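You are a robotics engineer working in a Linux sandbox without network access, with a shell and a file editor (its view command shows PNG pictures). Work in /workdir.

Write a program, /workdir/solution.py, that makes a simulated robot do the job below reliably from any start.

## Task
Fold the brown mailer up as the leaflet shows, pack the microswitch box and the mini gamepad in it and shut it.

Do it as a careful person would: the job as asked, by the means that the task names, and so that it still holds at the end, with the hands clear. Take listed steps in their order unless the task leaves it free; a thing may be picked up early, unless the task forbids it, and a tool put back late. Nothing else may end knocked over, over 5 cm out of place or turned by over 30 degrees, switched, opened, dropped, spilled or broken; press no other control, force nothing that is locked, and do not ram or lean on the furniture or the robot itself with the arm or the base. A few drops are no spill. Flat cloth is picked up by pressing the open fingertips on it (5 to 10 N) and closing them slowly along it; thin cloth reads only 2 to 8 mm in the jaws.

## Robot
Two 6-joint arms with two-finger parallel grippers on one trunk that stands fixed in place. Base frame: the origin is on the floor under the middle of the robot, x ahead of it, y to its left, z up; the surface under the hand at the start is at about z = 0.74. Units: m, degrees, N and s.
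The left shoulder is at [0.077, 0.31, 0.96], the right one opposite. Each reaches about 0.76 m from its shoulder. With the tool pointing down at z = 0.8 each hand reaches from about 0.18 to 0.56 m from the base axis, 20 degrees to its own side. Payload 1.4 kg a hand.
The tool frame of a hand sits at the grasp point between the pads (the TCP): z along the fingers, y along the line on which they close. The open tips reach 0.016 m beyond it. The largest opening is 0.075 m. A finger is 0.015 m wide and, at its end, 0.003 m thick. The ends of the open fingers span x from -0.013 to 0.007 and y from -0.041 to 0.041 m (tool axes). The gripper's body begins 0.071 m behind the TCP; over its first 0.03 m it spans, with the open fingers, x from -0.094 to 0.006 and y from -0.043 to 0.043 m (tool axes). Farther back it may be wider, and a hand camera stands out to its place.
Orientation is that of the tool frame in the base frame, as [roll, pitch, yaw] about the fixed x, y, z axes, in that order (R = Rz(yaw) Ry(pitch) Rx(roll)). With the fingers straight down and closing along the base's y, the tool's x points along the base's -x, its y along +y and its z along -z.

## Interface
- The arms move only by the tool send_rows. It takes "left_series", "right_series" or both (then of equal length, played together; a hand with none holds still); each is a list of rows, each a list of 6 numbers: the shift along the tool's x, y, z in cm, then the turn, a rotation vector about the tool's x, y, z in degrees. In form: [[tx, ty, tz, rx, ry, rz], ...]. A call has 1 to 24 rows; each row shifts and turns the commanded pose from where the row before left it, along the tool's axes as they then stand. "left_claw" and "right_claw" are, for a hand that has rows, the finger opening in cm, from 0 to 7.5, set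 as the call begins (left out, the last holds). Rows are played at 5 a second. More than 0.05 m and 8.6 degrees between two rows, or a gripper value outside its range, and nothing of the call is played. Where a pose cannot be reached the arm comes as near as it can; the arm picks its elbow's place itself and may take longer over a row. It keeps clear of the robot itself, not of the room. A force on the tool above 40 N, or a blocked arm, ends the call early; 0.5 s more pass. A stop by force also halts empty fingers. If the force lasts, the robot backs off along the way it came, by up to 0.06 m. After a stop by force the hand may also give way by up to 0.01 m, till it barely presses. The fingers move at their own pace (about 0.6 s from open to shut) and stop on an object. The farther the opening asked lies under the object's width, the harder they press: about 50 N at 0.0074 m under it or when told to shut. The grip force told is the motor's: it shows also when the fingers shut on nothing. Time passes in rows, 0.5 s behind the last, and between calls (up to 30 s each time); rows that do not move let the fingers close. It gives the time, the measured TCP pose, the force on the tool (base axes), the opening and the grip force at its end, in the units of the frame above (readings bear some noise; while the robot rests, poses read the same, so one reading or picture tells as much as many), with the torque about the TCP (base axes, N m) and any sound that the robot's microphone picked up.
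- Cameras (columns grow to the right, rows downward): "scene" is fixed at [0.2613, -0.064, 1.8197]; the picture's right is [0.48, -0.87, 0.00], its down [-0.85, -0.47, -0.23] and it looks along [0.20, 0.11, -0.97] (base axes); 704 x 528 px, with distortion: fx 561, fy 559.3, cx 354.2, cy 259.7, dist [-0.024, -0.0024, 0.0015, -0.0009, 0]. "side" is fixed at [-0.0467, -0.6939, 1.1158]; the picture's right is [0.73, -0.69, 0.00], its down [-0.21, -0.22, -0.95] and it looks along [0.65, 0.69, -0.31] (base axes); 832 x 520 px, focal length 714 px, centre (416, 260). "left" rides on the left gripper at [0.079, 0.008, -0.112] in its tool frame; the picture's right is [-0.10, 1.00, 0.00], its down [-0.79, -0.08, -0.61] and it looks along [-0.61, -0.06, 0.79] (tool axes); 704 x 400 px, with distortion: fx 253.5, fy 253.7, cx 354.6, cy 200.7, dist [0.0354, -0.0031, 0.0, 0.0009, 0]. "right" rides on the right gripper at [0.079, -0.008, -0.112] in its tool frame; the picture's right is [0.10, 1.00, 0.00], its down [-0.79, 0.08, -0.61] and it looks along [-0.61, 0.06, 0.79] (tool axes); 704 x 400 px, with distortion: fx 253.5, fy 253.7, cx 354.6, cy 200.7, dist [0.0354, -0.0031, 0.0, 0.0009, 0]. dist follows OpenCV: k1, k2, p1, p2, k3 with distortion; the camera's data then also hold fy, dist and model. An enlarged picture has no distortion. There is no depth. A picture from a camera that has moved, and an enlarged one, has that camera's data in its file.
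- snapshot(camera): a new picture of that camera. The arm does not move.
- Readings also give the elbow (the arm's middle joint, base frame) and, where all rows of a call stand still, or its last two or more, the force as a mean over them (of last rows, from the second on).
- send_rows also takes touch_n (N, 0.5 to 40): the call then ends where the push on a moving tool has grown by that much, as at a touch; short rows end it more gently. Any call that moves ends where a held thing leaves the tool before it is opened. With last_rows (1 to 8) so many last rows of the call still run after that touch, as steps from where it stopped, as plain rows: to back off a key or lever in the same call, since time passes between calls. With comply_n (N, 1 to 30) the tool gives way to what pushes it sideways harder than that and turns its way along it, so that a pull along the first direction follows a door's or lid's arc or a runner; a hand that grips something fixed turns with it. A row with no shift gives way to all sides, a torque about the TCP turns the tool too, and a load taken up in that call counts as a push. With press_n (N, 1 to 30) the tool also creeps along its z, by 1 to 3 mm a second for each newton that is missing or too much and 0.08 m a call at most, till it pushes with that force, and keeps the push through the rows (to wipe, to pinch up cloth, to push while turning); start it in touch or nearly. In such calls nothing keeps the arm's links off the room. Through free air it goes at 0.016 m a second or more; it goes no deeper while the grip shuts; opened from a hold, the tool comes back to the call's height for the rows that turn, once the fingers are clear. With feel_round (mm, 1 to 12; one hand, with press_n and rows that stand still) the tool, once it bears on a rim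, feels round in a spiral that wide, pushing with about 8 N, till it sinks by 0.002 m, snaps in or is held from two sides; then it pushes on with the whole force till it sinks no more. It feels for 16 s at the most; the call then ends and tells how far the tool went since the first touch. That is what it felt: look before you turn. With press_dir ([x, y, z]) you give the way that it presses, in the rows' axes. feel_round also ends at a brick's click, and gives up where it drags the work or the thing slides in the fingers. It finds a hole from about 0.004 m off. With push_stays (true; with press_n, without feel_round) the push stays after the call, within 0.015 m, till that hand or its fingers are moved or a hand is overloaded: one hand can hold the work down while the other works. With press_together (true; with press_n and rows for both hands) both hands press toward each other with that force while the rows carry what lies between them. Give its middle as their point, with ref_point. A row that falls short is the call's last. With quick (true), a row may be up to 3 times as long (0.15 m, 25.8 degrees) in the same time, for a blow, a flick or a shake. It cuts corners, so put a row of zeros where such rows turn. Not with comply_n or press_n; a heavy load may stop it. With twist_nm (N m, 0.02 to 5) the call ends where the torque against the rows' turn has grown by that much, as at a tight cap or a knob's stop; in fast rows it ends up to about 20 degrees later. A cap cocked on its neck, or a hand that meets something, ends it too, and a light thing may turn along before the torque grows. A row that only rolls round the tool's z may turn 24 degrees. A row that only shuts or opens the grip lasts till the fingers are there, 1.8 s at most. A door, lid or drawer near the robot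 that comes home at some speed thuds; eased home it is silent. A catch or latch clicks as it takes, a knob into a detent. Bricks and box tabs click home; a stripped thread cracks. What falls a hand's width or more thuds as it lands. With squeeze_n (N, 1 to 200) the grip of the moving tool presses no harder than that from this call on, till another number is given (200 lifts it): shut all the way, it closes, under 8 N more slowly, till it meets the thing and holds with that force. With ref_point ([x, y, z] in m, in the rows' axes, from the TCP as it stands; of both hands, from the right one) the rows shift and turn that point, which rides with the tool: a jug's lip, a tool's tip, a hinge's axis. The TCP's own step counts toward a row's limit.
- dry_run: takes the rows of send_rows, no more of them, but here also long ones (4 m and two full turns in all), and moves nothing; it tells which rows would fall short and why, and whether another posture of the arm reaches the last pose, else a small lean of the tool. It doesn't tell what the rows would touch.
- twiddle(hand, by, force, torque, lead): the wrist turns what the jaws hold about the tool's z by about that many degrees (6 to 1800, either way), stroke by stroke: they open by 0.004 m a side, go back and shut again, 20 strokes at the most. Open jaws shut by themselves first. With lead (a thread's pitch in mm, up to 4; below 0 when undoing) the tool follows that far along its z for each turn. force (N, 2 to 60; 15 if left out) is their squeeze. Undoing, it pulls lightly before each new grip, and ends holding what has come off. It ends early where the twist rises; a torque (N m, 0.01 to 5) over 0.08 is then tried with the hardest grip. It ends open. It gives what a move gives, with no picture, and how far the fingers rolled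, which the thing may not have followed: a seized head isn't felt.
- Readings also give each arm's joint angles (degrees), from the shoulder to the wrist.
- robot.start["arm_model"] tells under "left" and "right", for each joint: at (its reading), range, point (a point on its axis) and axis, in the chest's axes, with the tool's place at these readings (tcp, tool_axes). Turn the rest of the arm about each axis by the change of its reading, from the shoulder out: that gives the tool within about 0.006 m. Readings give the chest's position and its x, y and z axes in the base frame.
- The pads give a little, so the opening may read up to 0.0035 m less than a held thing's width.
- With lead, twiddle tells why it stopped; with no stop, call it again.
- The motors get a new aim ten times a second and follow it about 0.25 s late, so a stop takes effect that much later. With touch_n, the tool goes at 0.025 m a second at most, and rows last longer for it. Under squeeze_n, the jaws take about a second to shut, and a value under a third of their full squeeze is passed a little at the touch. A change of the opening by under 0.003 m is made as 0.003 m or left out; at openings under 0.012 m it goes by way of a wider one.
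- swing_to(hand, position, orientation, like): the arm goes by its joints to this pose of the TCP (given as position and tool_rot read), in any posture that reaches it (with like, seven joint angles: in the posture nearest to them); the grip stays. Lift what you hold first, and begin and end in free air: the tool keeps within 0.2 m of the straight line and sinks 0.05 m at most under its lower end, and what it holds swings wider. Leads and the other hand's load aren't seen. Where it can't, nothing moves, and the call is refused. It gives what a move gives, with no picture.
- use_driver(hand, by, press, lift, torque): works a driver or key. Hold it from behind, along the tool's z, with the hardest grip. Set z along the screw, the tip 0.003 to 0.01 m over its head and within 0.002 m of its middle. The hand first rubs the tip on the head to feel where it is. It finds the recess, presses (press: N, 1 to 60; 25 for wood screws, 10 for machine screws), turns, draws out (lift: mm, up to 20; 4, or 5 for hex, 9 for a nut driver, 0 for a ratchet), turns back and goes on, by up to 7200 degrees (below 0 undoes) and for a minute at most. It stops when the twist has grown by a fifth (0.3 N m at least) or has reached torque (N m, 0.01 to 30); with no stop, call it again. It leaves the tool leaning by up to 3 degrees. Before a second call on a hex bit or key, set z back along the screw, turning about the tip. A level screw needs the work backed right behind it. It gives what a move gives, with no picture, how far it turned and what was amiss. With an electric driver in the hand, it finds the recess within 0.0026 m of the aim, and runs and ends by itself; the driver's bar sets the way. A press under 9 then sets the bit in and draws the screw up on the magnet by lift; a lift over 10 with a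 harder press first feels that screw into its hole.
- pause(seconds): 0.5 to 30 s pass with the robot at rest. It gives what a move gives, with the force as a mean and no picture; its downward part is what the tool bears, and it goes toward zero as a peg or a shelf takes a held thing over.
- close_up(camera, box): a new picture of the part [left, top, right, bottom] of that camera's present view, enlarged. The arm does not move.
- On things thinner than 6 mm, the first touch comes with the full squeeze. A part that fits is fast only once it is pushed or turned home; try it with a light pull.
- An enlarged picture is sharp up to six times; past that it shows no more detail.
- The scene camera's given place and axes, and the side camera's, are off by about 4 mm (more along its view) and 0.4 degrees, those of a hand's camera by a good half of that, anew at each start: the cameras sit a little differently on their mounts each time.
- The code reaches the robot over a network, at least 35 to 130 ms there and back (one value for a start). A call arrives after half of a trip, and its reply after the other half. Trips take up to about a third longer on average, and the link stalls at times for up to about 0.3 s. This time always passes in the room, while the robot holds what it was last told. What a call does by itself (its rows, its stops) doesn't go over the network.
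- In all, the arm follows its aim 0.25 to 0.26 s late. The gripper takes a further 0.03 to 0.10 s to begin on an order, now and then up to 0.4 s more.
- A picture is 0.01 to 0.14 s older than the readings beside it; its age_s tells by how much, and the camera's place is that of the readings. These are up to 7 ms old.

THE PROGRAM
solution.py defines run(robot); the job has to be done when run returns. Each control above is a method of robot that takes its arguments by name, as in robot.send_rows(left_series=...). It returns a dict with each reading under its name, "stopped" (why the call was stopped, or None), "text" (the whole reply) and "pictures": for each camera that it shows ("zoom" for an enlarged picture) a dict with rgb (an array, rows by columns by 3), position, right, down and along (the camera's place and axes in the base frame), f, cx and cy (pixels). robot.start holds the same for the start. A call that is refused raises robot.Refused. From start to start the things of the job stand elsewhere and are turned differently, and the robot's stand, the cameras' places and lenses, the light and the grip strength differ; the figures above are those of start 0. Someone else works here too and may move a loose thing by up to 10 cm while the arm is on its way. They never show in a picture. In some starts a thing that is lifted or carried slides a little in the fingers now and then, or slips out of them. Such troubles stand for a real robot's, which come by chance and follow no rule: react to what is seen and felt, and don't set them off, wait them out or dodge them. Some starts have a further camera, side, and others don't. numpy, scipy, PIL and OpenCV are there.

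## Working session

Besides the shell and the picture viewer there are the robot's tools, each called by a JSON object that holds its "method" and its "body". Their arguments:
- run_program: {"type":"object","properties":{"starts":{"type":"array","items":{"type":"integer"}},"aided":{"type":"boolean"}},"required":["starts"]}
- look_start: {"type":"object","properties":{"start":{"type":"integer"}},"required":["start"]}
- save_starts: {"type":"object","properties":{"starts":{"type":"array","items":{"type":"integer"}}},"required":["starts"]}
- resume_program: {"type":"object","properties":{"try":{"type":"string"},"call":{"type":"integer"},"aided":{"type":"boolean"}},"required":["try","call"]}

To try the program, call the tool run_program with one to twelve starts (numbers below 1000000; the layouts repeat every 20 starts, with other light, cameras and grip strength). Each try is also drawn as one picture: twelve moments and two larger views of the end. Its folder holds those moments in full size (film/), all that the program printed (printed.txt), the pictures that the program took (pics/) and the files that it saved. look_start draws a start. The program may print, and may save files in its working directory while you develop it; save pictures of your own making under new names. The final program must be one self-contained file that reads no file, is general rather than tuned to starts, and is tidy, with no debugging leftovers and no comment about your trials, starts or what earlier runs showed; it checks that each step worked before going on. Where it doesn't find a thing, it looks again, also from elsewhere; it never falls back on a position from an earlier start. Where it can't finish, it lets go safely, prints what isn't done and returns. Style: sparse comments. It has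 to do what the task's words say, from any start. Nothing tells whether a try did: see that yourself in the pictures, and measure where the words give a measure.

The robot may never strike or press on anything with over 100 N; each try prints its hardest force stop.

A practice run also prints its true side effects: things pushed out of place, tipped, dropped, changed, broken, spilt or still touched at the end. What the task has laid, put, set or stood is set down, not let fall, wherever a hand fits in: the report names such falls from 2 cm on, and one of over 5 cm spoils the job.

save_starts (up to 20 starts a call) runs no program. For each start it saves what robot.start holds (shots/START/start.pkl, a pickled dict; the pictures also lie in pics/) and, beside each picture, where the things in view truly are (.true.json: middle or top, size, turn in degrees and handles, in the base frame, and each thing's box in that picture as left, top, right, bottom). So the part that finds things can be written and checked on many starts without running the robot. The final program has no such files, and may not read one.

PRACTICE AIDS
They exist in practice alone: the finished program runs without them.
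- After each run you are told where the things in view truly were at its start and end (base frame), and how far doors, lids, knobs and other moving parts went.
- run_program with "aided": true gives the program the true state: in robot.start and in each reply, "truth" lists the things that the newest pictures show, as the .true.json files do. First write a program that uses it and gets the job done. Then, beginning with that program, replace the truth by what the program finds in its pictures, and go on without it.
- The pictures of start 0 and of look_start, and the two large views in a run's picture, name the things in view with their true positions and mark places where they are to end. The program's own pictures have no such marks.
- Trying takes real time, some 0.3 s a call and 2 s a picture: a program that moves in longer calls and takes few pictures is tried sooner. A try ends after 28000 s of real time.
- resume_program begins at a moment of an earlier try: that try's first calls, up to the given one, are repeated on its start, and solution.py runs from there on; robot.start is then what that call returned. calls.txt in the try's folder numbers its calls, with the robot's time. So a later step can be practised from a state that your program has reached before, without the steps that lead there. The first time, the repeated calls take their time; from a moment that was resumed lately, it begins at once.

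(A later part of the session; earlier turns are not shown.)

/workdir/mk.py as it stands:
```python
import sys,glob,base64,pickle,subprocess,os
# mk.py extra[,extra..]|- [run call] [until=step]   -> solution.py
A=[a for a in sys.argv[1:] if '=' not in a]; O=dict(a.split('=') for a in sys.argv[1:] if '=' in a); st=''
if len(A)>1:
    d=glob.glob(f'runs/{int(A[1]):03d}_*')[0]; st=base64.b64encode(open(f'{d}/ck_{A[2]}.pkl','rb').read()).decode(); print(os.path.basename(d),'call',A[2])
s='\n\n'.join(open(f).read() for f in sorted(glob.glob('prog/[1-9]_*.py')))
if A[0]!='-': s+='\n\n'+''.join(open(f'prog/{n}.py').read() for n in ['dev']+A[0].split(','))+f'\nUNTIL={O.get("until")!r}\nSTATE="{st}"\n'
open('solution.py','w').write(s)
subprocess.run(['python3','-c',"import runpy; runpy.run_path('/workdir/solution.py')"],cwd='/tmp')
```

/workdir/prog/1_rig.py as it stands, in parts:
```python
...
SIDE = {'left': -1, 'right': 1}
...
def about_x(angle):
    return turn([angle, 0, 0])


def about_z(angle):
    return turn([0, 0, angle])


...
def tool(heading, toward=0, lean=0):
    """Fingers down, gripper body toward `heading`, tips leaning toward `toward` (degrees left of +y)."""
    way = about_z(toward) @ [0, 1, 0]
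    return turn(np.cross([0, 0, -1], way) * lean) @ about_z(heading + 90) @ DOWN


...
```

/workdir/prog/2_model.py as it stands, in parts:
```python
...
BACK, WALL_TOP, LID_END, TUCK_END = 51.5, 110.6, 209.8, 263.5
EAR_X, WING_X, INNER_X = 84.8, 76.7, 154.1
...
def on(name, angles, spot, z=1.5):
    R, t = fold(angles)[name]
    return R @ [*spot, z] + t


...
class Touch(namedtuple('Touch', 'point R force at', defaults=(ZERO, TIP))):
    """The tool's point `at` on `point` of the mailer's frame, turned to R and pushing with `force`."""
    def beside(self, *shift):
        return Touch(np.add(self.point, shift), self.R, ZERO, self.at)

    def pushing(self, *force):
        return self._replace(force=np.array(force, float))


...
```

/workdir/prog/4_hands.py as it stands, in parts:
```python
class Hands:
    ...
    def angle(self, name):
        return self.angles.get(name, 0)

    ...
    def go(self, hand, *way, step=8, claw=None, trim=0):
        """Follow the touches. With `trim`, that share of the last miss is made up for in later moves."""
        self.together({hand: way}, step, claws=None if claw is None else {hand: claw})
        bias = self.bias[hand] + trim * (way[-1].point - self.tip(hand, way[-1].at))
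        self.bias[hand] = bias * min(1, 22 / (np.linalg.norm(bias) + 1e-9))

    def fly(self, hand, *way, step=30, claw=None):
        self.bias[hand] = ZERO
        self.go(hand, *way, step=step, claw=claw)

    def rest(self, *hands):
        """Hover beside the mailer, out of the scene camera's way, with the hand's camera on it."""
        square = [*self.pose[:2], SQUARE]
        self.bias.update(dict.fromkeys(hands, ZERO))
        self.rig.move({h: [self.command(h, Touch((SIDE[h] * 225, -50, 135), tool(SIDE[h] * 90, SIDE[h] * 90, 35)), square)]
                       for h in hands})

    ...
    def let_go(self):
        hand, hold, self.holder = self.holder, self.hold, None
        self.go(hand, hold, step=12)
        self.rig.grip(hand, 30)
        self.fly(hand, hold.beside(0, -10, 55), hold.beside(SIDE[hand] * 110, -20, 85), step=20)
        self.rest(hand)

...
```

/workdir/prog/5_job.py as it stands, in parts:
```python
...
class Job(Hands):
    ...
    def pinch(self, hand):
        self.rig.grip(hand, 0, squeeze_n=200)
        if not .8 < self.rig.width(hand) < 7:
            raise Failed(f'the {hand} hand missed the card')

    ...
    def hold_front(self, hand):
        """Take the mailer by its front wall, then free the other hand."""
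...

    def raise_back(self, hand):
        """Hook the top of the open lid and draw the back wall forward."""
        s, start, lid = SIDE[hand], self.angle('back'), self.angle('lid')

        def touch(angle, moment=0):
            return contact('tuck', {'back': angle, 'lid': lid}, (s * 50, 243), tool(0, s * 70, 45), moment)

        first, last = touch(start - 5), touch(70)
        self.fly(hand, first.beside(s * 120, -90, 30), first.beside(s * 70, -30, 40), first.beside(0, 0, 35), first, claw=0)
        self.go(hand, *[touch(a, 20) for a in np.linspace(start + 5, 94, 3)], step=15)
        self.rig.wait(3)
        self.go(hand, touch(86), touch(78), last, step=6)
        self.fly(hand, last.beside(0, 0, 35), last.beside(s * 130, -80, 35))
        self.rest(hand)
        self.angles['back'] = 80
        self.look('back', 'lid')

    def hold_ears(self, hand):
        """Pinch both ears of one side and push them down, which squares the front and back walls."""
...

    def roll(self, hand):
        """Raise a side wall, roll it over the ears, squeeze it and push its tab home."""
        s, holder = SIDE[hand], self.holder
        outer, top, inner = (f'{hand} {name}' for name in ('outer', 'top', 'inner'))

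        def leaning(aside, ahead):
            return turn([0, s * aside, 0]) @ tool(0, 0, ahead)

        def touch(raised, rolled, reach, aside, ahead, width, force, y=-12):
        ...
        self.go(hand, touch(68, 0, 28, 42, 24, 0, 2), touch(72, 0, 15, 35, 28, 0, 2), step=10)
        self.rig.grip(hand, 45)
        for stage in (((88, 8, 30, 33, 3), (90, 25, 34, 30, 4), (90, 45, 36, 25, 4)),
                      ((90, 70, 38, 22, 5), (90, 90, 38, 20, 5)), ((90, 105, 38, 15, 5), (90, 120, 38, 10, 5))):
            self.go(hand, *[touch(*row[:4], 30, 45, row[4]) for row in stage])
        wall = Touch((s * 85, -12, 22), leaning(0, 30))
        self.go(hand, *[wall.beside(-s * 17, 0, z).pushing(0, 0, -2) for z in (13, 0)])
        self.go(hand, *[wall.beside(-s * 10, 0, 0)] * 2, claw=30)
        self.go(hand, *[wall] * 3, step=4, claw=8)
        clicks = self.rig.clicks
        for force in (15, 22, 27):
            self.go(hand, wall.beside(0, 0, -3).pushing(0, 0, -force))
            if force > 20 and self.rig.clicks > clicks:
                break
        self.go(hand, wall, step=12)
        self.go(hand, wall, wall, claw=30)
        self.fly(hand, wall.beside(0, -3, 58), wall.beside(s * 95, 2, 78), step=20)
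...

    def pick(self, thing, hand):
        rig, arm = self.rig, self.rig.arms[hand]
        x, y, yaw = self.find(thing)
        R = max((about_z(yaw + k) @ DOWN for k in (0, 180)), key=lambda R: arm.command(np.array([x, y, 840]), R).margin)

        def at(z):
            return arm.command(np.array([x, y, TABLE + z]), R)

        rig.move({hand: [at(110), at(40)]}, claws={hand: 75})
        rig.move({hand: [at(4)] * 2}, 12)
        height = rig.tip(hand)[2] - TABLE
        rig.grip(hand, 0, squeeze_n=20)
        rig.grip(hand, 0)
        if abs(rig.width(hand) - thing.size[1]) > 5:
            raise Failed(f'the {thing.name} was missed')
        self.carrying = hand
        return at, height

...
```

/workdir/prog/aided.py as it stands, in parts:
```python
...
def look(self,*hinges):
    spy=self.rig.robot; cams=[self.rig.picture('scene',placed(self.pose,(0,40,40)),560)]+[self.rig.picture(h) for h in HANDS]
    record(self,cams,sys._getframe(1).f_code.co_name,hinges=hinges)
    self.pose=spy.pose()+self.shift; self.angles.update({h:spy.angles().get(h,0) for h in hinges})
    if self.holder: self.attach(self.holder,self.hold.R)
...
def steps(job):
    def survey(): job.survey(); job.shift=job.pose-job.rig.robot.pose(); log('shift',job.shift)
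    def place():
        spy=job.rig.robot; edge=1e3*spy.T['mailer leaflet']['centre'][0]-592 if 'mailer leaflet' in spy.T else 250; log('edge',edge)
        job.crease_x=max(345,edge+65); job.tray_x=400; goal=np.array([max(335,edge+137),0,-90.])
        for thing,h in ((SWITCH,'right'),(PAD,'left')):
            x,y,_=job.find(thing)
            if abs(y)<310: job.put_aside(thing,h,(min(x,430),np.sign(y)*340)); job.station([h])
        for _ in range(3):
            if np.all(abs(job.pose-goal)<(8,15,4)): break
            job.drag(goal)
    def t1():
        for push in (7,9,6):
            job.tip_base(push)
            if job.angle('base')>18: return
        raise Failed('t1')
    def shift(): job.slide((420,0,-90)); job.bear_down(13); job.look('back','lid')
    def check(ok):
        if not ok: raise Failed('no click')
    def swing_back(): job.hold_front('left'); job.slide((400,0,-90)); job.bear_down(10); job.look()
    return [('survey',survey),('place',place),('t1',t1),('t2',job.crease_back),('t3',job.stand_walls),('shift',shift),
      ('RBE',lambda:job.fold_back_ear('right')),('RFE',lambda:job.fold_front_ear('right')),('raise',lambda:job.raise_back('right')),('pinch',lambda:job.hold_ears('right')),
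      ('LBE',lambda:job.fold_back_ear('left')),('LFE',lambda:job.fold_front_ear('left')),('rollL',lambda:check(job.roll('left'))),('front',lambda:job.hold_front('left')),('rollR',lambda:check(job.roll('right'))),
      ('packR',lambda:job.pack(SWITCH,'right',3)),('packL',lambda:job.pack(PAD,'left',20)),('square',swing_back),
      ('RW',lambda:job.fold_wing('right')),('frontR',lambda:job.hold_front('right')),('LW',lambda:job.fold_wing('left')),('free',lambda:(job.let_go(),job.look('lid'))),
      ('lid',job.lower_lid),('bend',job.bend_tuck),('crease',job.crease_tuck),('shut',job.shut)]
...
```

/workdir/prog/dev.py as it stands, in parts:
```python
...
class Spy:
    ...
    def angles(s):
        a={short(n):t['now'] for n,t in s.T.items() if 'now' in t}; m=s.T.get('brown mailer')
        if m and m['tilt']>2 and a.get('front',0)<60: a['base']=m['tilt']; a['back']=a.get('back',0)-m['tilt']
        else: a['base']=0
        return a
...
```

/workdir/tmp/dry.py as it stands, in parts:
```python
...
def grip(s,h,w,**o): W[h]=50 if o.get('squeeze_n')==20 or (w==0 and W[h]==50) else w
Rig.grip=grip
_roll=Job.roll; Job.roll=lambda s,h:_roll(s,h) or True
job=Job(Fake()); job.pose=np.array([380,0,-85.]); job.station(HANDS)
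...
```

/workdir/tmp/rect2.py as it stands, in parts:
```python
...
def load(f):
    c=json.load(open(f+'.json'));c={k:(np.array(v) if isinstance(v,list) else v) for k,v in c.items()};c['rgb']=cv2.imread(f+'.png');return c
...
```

```bash
cd /workdir
python3 - <<'E'
s=open('prog/5_job.py').read()
i=s.index("    def raise_back(self, hand):"); j=s.index("    def roll(self, hand):")
s=s[:i]+'''    def draw_back_up(self, hand):
        """Pinch a back ear and draw it down, which stands the back wall square."""
        s, name = SIDE[hand], f'{hand} back ear'
        ear = min(self.angle(name), 80)

        def touch(back):
            point = on(name, {'back': back, name: ear}, (s * (EAR_X + 28), BACK + 22))
            return Touch(point, about_x(back - 90) @ about_z(s * (90 - ear)) @ tool(0, 0, 44))

        first = touch(self.angle('back'))
        self.fly(hand, first.beside(*(-85 * first.R[:, 2])), first.beside(*(-45 * first.R[:, 2])), claw=32)
        self.fly(hand, first, step=15)
        self.pinch(hand)
        self.go(hand, *[touch(a).pushing(0, -force / 3, -force)
                        for a, force in zip(np.linspace(self.angle('back'), 90, 4), (2, 8, 12, 14))], step=6)
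        self.angles['back'] = 90
        return touch(90)

    def leave_ear(self, hand, touch):
        self.go(hand, touch, step=12)
        self.rig.grip(hand, 25)
        self.fly(hand, touch.beside(*(-50 * touch.R[:, 2])), touch.beside(SIDE[hand] * 60, -50, 70), step=20)

'''+s[j:]
i=s.index("        self.go(hand, *[wall] * 3, step=4, claw=8)"); j=s.index("    def pick(self")
s=s[:i]+'''        self.go(hand, *[wall] * 3, step=4, claw=4)
        self.angles.update({outer: 90, top: 60, inner: 120, f'{hand} front ear': 90, f'{hand} back ear': 90})
        return wall

    def seat(self, hand, wall):
        """Push a rolled wall down until its tab clicks home."""
        clicks = self.rig.clicks
        self.go(hand, wall.beside(0, 0, -3).pushing(0, 0, -18))
        self.go(hand, *[wall.beside(0, 0, -3).pushing(0, 0, -22)] * 2, claw=8)
        self.go(hand, wall.beside(0, 0, -3).pushing(0, 0, -27))
        self.go(hand, wall, step=12)
        return self.rig.clicks > clicks

    def leave_wall(self, hand, wall):
        outer, top, inner = (f'{hand} {name}' for name in ('outer', 'top', 'inner'))
        self.go(hand, wall, wall, claw=30)
        self.fly(hand, wall.beside(0, -3, 58), wall.beside(SIDE[hand] * 95, 2, 78), step=20)
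        self.rest(hand)
        self.angles.update({top: 85, inner: 95})
        self.look(outer, 'back', 'lid')

    def first_side(self):
        wall = self.roll('left')
        self.go('left', wall.pushing(0, 0, -8))
        self.let_go()
        self.look('back', 'front', 'right back ear')
        ear = self.draw_back_up('right')
        clicked = self.seat('left', wall)
        self.leave_ear('right', ear)
        self.rest('right')
        self.leave_wall('left', wall)
        return clicked

    def second_side(self):
        self.hold_front('left')
        wall = self.roll('right')
        clicked = self.seat('right', wall)
        self.leave_wall('right', wall)
        return clicked

'''+s[j:]
open('prog/5_job.py','w').write(s)
s=open('prog/aided.py').read()
s=s.replace("""('raise',lambda:job.raise_back('right')),('pinch',lambda:job.hold_ears('right')),""","""('swap',lambda:job.hold_front('right')),""")
s=s.replace("""('rollL',lambda:check(job.roll('left'))),('front',lambda:job.hold_front('left')),('rollR',lambda:check(job.roll('right'))),""","""('rollL',lambda:check(job.first_side())),('rollR',lambda:check(job.second_side())),""")
open('prog/aided.py','w').write(s)
s=open('tmp/dry.py').read().replace("_roll=Job.roll; Job.roll=lambda s,h:_roll(s,h) or True","_seat=Job.seat; Job.seat=lambda s,*a:_seat(s,*a) or True"); open('tmp/dry.py','w').write(s)
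E
python3 mk.py aided; python3 tmp/dry.py from=rollL to=rollR; python3 - <<'E'
import pickle
f='/workdir/runs/060_start7/ck_145.pkl'; s=pickle.load(open(f,'rb')); print(s['job']['k'])
E
python3 mk.py aided 60 145 until=rollR
```

```text
rollL first_side:894/draw_back_up:828 r p0 finger-lid -0
rollL first_side:894/draw_back_up:828 r p0 finger-RW -0
rollL first_side:894/draw_back_up:828 r p0 body-lid -0
rollL first_side:894/draw_back_up:828 r p0 body-tuck 7
rollL first_side:894/draw_back_up:828 r p0 body-RW -0
rollL first_side:896/leave_ear:838 r p0 finger-lid -0
rollL first_side:896/leave_ear:838 r p0 finger-RW -1
rollL first_side:896/leave_ear:838 r p0 body-lid 5
rollL first_side:896/leave_ear:838 r p0 body-tuck 7
rollL first_side:896/leave_ear:838 r p0 body-RW 6
rollL first_side:898/leave_wall:884 l p0 finger-lid -1
rollL first_side:898/leave_wall:884 l p0 finger-LW -0
rollL first_side:898/leave_wall:884 l p0 body-lid 3
rollL first_side:898/leave_wall:884 l p0 body-tuck 0
rollL first_side:898/leave_wall:884 l p0 body-LW 3
rollL first_side:898/leave_wall:884 l p0 finger-tuck -1
rollL first_side:898/leave_wall:884 l p1 body-tuck 3
rollR second_side:902/hold_front:773 l p2 j5-tuck -1
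rollR second_side:905/leave_wall:884 r p0 finger-lid -1
rollR second_side:905/leave_wall:884 r p0 finger-RW 0
rollR second_side:905/leave_wall:884 r p0 body-lid 3
rollR second_side:905/leave_wall:884 r p0 body-tuck 0
rollR second_side:905/leave_wall:884 r p0 body-RW 3
rollR second_side:905/leave_wall:884 r p0 finger-tuck -1
rollR second_side:905/leave_wall:884 r p1 body-tuck 3
11
060_start7 call 145
```

```bash
cd /workdir; ls; wc -l prog/*.py; cat mk.py show.sh
```

```text
dev
mk.py
mk.sh
pics
prog
rec.pkl
runs
shots
show.sh
solution.py
src
start0
tmp
  288 prog/1_rig.py
   98 prog/2_model.py
  116 prog/3_vision.py
   96 prog/4_hands.py
  476 prog/5_job.py
   49 prog/aided.py
   70 prog/dev.py
    8 prog/x.py
 1201 total
import sys,glob,base64,pickle,subprocess,os
# mk.py extra[,extra..]|- [run call] [until=step]   -> solution.py
A=[a for a in sys.argv[1:] if '=' not in a]; O=dict(a.split('=') for a in sys.argv[1:] if '=' in a); st=''
if len(A)>1:
    d=glob.glob(f'runs/{int(A[1]):03d}_*')[0]; st=base64.b64encode(open(f'{d}/ck_{A[2]}.pkl','rb').read()).decode(); print(os.path.basename(d),'call',A[2])
s='\n\n'.join(open(f).read() for f in sorted(glob.glob('prog/[1-9]_*.py')))
if A[0]!='-': s+='\n\n'+''.join(open(f'prog/{n}.py').read() for n in ['dev']+A[0].split(','))+f'\nUNTIL={O.get("until")!r}\nSTATE="{st}"\n'
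open('solution.py','w').write(s)
subprocess.run(['python3','-c',"import runpy; runpy.run_path('/workdir/solution.py')"],cwd='/tmp')
# show.sh [-v] [n]: logs of the last n runs
v=0; [ "$1" = -v ] && { v=1; shift; }
for d in $(ls -d runs/* | tail -${1:-1}); do echo "## $d"; if [ $v = 1 ]; then cut -c1-150 $d/log.txt; else grep -E '^[^ ]|>>' $d/log.txt | cut -c1-260 | sed -E 's/^== //' | tr '\n' ';'; echo; fi; done
```

```bash
cd /workdir; cat prog/1_rig.py prog/2_model.py
```

```text
"""Fold the mailer, pack the microswitch box and the gamepad in it, and shut it.

Units are mm, degrees and N. The mailer's frame lies on the table under the middle of
its base, with x to the right and y toward the lid; its pose is (x, y, yaw).
"""
import re
from collections import namedtuple

import cv2
import numpy as np
from scipy.optimize import least_squares
from scipy.spatial.transform import Rotation

TABLE = 740
SQUARE = -90
HANDS = ('left', 'right')
SIDE = {'left': -1, 'right': 1}
OTHER = {'left': 'right', 'right': 'left'}
TIP = np.array([0., 0, 16])
ZERO = np.zeros(3)
DOWN = np.diag([-1., 1, -1])

Command = namedtuple('Command', 'position R margin')


class Failed(Exception):
    pass


def turn(vector):
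    """Rotation matrix of a rotation vector."""
    return cv2.Rodrigues(np.radians(np.asarray(vector, float)))[0]


def turn_of(R):
    return Rotation.from_matrix(R).as_rotvec(degrees=True)


def about_x(angle):
    return turn([angle, 0, 0])


def about_z(angle):
    return turn([0, 0, angle])


def polar(angle):
    return np.array([np.cos(np.radians(angle)), np.sin(np.radians(angle))])


def bearing(vector):
    return np.degrees(np.arctan2(vector[1], vector[0]))


def wrap(angle, period=360):
    return (angle + period / 2) % period - period / 2


def unit(vector):
    return vector / (np.linalg.norm(vector, axis=-1, keepdims=True) + 1e-9)


def tool(heading, toward=0, lean=0):
    """Fingers down, gripper body toward `heading`, tips leaning toward `toward` (degrees left of +y)."""
    way = about_z(toward) @ [0, 1, 0]
    return turn(np.cross([0, 0, -1], way) * lean) @ about_z(heading + 90) @ DOWN


def jaw(R, width, side, x=0, z=16):
    """A point of the tool on that finger which lies toward `side`."""
    return np.array([x, np.sign(R[:, 1] @ side) * width / 2, z])


class Arm:
    """Kinematics of one arm, and how its true pose differs from its readings."""
    JOINTS = [0, 1, 3, 4, 5, 6]
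    # degrees per N m: what the servos yield, and what bends beyond the encoders
    SERVO = np.degrees(1 / np.array([80, 80, 80, 11, 11, 11.]))
    FLEX = np.array([.04, .04, .04, .8, .9, .6])
    MOST_STRAIN = 9.5
    # joint offsets, camera mount (shift, turn), arm mount (shift, turn)
    SPREAD = np.repeat([1, 3, 2, .25, 1.5, .6], 3)

    def __init__(self, model, chest):
        self.at, self.limits, points, axes = (np.array(model[key], float)[self.JOINTS]
                                              for key in ('at', 'range', 'point', 'axis'))
        self.points, self.axes = 1e3 * (points + chest), unit(axes)
        self.tcp = 1e3 * (np.array(model['tcp']) + chest)
        u, _, v = np.linalg.svd(np.array(model['tool_axes']).T)
        self.R = u @ v
        self.error = np.zeros(18)

    def forward(self, q):
        R, t, points, axes = np.eye(3), ZERO, [], []
        for point, axis, angle in zip(self.points, self.axes, q - self.at):
            points.append(R @ point + t)
            axes.append(R @ axis)
            Q = turn(axis * angle)
            R, t = R @ Q, t + R @ (point - Q @ point)
        return R @ self.tcp + t, R @ self.R, np.array(points), np.array(axes)

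    def inverse(self, p, R):
        """Joint angles for a pose, and their distance from the limits (negative if out of reach)."""
        side = -np.sign(self.points[0, 1])
        swing = bearing(p - 190 * R[:, 2] - self.points[0])
        roll = wrap(swing - bearing(-R[:, 0]))
        q = np.array([side * swing, 35, 90, 40, 90, np.clip(side * roll, -100, 100)])
        for _ in range(40):
            a, A, points, axes = self.forward(q)
            miss = np.r_[p - a, 200 * np.radians(turn_of(R @ A.T))]
            if np.linalg.norm(miss) < .1:
                return q, np.abs(q[:, None] - self.limits).min()
            J = np.vstack([np.cross(axes, a - points).T, 200 * axes.T])
            step = np.degrees(np.linalg.solve(J.T @ J + 20 * np.eye(6), J.T @ miss))
            q = np.clip(q + step * min(1, 25 / np.abs(step).max()), *self.limits.T)
        return q, -np.linalg.norm(miss)

    def sag(self, q):
        p, R, points, axes = self.forward(q)
        weights = [(1, 10, points[2]), (2, 10, points[2:4].mean(0)), (3, 4.5, points[4]),
                   (4, 4, points[5]), (5, 7, p - R @ [20, 0, 130])]
        torque = sum(-w * np.cross(axes, at - points)[:, 2] * (np.arange(6) <= k) for k, w, at in weights)
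        return self.FLEX * (torque / 1e3 - [0, 9, 5, .3, 0, 0])

    def true_pose(self, q, error=None, sag=None):
        e = self.error if error is None else error
        p, R = self.forward(q + e[:6] + (self.sag(q) if sag is None else sag))[:2]
        Q = turn(e[15:])
        return self.points[0] + Q @ (p - self.points[0]) + e[12:15], Q @ R

    def command(self, point, R, force=ZERO, at=TIP):
        """The pose to command so that the tool's point `at` truly lies on `point` and pushes with `force`."""
        Q = turn(self.error[15:]).T
        point = self.points[0] + Q @ (point - self.error[12:15] - self.points[0])
        q, margin = self.inverse(point - Q @ R @ at, Q @ R)
        _, _, points, axes = self.forward(q)
        strain = np.cross(axes, point - points) @ force / 1e3 * (self.SERVO + self.FLEX)
        q = q - self.error[:6] - self.sag(q) + strain * min(1, self.MOST_STRAIN / (np.abs(strain).max() + 1e-9))
        if margin >= 0:
            margin = min((q - self.limits[:, 0]).min(), (self.limits[:, 1] - q).min())
        return Command(*self.forward(q)[:2], margin)


class Camera:
    """One picture, with the lens and the pose that it was taken with."""

    def __init__(self, name, data):
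        self.name, self.rgb = name, np.asarray(data['rgb'])
        self.position = 1e3 * np.array(data['position'], float)
        self.axes = np.column_stack([data['right'], data['down'], data['along']])
        self.focal = np.array([data['f'], data.get('fy') or data['f']])
        self.centre = np.array([data['cx'], data['cy']])
        self.dist = np.zeros(5) if data.get('dist') is None else np.array(data['dist'], float)
        self.size = np.array(self.rgb.shape[1::-1])
        smooth = cv2.GaussianBlur(self.rgb.astype('f4'), (0, 0), .7)
        self.brown = (smooth[..., 0] - smooth[..., 2]) / (smooth.sum(2) + 30)
        self.light = smooth.mean(2)

    def posed(self, position, axes):
        other = Camera.__new__(Camera)
        other.__dict__.update(self.__dict__, position=position, axes=axes)
        return other

    def nudged(self, error):
        return self.posed(self.position + error[:3], turn(error[3:]) @ self.axes)

    def depth(self, points):
        return (points - self.position) @ self.axes[:, 2]

    def project(self, points):
        d = (points - self.position) @ self.axes
        x, y = (np.clip(d[..., k] / np.maximum(d[..., 2], 1), -3, 3) for k in (0, 1))
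        k1, k2, p1, p2, k3 = self.dist
        r = np.minimum(x * x + y * y, 4)
        bent = [x * k + 2 * p1 * x * y + p2 * (r + 2 * x * x), y * k + p1 * (r + 2 * y * y) + 2 * p2 * x * y]
        return np.stack(bent, -1) * self.focal + self.centre


class Rig:
    """The robot, with moves and pictures in true coordinates."""

    def __init__(self, robot):
        self.robot = robot
        self.last = robot.start
        chest = np.array(self.last['chest position'])
        self.arms = {h: Arm(self.last['arm_model'][h], chest) for h in HANDS}
        self.aim = {h: self.reading(h) for h in HANDS}
        self.scene = Camera('scene', self.last['pictures']['scene'])
        self.scene_error = np.zeros(6)
        self.clicks = 0

    def reading(self, hand):
        R = Rotation.from_euler('xyz', self.last[hand + '_tool_rot'], degrees=True).as_matrix()
        return Command(1e3 * np.array(self.last[hand + '_position']), R, 0)

    def joints(self, hand):
        return np.array(self.last[hand + '_joint angles'], float)[Arm.JOINTS]

    def bent_joints(self, hand):
        q = self.joints(hand)
        strain = np.clip(self.arms[hand].inverse(*self.aim[hand][:2])[0] - q, -15, 15)
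        return q - strain * Arm.FLEX / Arm.SERVO

    def pose(self, hand):
        return self.arms[hand].true_pose(self.bent_joints(hand))

    def tip(self, hand, at=TIP):
        p, R = self.pose(hand)
        return p + R @ at

    def width(self, hand):
        return 1e3 * self.last[hand + '_width']

    def rows(self, ways, step, swing):
        """Rows for each hand, and for each row the number of the waypoint that it leads to."""
        rows, leads_to = {h: [] for h in ways}, []
        now = {h: self.aim[h] for h in ways}
        for i in range(max(map(len, ways.values()))):
            goal = {h: way[min(i, len(way) - 1)] for h, way in ways.items()}
            shift = {h: goal[h].position - now[h].position for h in ways}
            spin = {h: turn_of(now[h].R.T @ goal[h].R) for h in ways}
            n = max(max(np.linalg.norm(shift[h]) / step, np.linalg.norm(spin[h]) / swing) for h in ways)
            n = max(1, int(np.ceil(n)))
            for h in ways:
                for k in range(n):
                    R = now[h].R @ turn(spin[h] * k / n)
                    rows[h].append([float(v) for v in (*(R.T @ shift[h] / n / 10), *(spin[h] / n))])
            leads_to += [i] * n
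            now = goal
        return rows, leads_to

    def move(self, ways, step=35, swing=8, claws=None, **options):
        """Play each hand's list of commands, all hands together."""
        for hand, way in ways.items():
            if any(command.margin < 0 for command in way):
                raise Failed(f'the {hand} hand cannot reach its place')
        rows, leads_to = self.rows(ways, step, swing)
        options.update({h + '_claw': mm / 10 for h, mm in (claws or {}).items()})
        for i in range(0, len(leads_to), 24):
            try:
                self.last = self.robot.send_rows(**{h + '_series': r[i:i + 24] for h, r in rows.items()}, **options)
            except self.robot.Refused as refusal:
                raise Failed(f'a move was refused: {refusal}')
            text = self.last['text']
            self.clicks += len(re.findall('heard:.*click', text))
            if self.last['stopped'] or 'out of reach' in text:
                self.aim.update({h: self.reading(h) for h in ways})
                lost = re.search(r'row (\d+).*left the tool', text)
                if not lost:
                    raise Failed('an arm was stopped on its way')
                done = leads_to[min(i + int(lost.group(1)), len(leads_to)) - 1]
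                return self.move({h: way[min(done, len(way) - 1):] for h, way in ways.items()}, step, swing)
        self.aim.update({h: way[-1] for h, way in ways.items()})

    def grip(self, hand, width, **options):
        self.move({hand: [self.aim[hand]] * 2}, claws={hand: width}, **options)

    def wait(self, seconds):
        self.last = self.robot.pause(seconds=seconds)

    def raw_picture(self, name, centre=None, span=None):
        """A camera's picture as reported; of the scene camera, enlarged to `span` around `centre` if given."""
        if centre is None:
            cam = Camera(name, self.robot.snapshot(camera=name)['pictures'][name])
        else:
            size = self.scene.size
            half = size / 2 * min(1, span * self.scene.focal[0] / self.scene.depth(centre) / size[1])
            middle = np.clip(self.scene.project(centre), half, size - half)
            box = [int(v) for v in (*(middle - half), *(middle + half))]
            cam = Camera(name, self.robot.close_up(camera=name, box=box)['pictures']['zoom'])
        if name in HANDS:
            p, R, _ = self.reading(name)
            cam.mount = R.T @ (cam.position - p), R.T @ cam.axes
            cam.joints = self.bent_joints(name)
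            cam.sag = self.arms[name].sag(cam.joints)
        return cam

    def corrected(self, cam, error=None):
        if cam.name not in HANDS:
            return cam.nudged(self.scene_error if error is None else error)
        arm = self.arms[cam.name]
        e = arm.error if error is None else error
        p, R = arm.true_pose(cam.joints, e, cam.sag)
        return cam.posed(p + R @ (cam.mount[0] + e[6:9]), R @ turn(e[9:12]) @ cam.mount[1])

    def picture(self, name, centre=None, span=None):
        return self.corrected(self.raw_picture(name, centre, span))
def arc(x, y, radius, angles):
    return [tuple((x, y) + radius * polar(a)) for a in angles]


def mirrored(half):
    return half + [(-x, y) for x, y in half[::-1]]


Panel = namedtuple('Panel', 'parent pivot axis outline')
BACK, WALL_TOP, LID_END, TUCK_END = 51.5, 110.6, 209.8, 263.5
EAR_X, WING_X, INNER_X = 84.8, 76.7, 154.1


def blank():
    """The die-cut blank. Base and back wall both hinge on the table, as either may be the one that lies flat."""
    panels = {
        'base': (None, (0, BACK), (-1, 0), mirrored([(88.2, -BACK), (88.2, BACK)])),
        'front': ('base', (0, -BACK), (-1, 0),
                  mirrored(arc(0, -WALL_TOP, 11, (70, 35, 0)) + [(85.5, -WALL_TOP), (85.5, -BACK)])),
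        'back': (None, (0, BACK), (1, 0), mirrored([(85.5, BACK), (85.5, WALL_TOP)])),
        'lid': ('back', (0, WALL_TOP), (1, 0), mirrored([(78, WALL_TOP), (78, LID_END)])),
        'tuck': ('lid', (0, LID_END), (1, 0), mirrored([(72, LID_END)] + arc(50, TUCK_END - 22, 22, (0, 30, 60, 90))))}
    ear = [(EAR_X, 55), (128.5, 55), (132.5, 59), (132.5, 93.5), (108, 107.5), (EAR_X, 107.5)]
    wing = [(WING_X, 113), (90, 116), (104, 126), (127, 156), (127, 187), (78, 203.5), (WING_X, 203.5)]
    inner = [(INNER_X, 48.5), (211.5, 46), (211.5, 8), (214, 8)]
    for side, s in SIDE.items():
        for name, parent, outline in (
                ('front ear', 'front', [(x, -y) for x, y in ear]),
                ('back ear', 'back', ear),
                ('wing', 'lid', wing),
                ('outer', 'base', [(88.2, -53), (147.4, -53), (147.4, 53), (88.2, 53)]),
                ('top', f'{side} outer', [(147.4, -48.5), (INNER_X, -48.5), (INNER_X, 48.5), (147.4, 48.5)]),
                ('inner', f'{side} top', inner + [(x, -y) for x, y in inner[::-1]])):
            panels[f'{side} {name}'] = parent, (s * outline[0][0], 0), (0, -s), [(s * x, y) for x, y in outline]
    return {name: Panel(parent, np.array([*pivot, 1.5]), np.array([*axis, 0.]), np.array(outline, 'f4'))
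            for name, (parent, pivot, axis, outline) in panels.items()}


PANELS = blank()


def fold(angles):
    """Each panel's turn and shift from the flat blank, for these hinge angles."""
    frames = {None: (np.eye(3), ZERO)}
    for name, panel in PANELS.items():
        Q, (R, t) = turn(panel.axis * angles.get(name, 0)), frames[panel.parent]
        frames[name] = R @ Q, t + R @ (panel.pivot - Q @ panel.pivot)
    return frames


def on(name, angles, spot, z=1.5):
    R, t = fold(angles)[name]
    return R @ [*spot, z] + t


def placed(pose, points):
    return np.asarray(points, float) @ about_z(pose[2]).T + [pose[0], pose[1], TABLE]


class Touch(namedtuple('Touch', 'point R force at', defaults=(ZERO, TIP))):
    """The tool's point `at` on `point` of the mailer's frame, turned to R and pushing with `force`."""

    def beside(self, *shift):
        return Touch(np.add(self.point, shift), self.R, ZERO, self.at)

    def pushing(self, *force):
        return self._replace(force=np.array(force, float))


def finger_skin():
    points = []
    for z in np.arange(16, -62, -2.):
        edge = np.interp(-z, [-16, 3, 22, 35, 48], [-6, -25, -45, -60, -94])
        thickness = np.interp(-z, [-16, 10, 45, 62], [2, 7, 23, 25])
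        for x in np.linspace(edge, 6, int((6 - edge) / 3) + 2):
            points += [(x, 0, z), (x, thickness * np.interp(x, [-94, -40, 6], [.3, .8, 1]), z)]
    return np.array(points)


FINGER = finger_skin()


def contact(name, angles, spot, R, moment=0, width=0, side=None):
    """Where the fingers, with their tip over `spot`, first meet a panel's outer face, and the push for a hinge moment."""
    panel, (Q, t) = PANELS[name], fold(angles)[name]
    signs = (1, -1) if side is None else (np.sign(R[:, 1] @ side),)
    skin = np.concatenate([(FINGER + [0, width / 2, 0]) * [1, s, 1] for s in signs])
    flat = (skin - TIP - [0, np.mean(signs) * width / 2, 0]) @ R.T @ Q + [*spot, 0]
    k = next(k for k in np.argsort(-flat[:, 2])
             if cv2.pointPolygonTest(panel.outline, flat[k, :2].tolist(), False) >= 0)
    lever = abs(np.cross(flat[k] - panel.pivot, panel.axis)[2])
    return Touch(Q @ [*flat[k, :2], 0] + t, R, Q[:, 2] * moment / max(lever, 15), skin[k])


def blend(table, u):
    """The row of a table for the value u of its first column."""
    first, *others = zip(*table)
    return [np.interp(u, first, column) for column in others]
```

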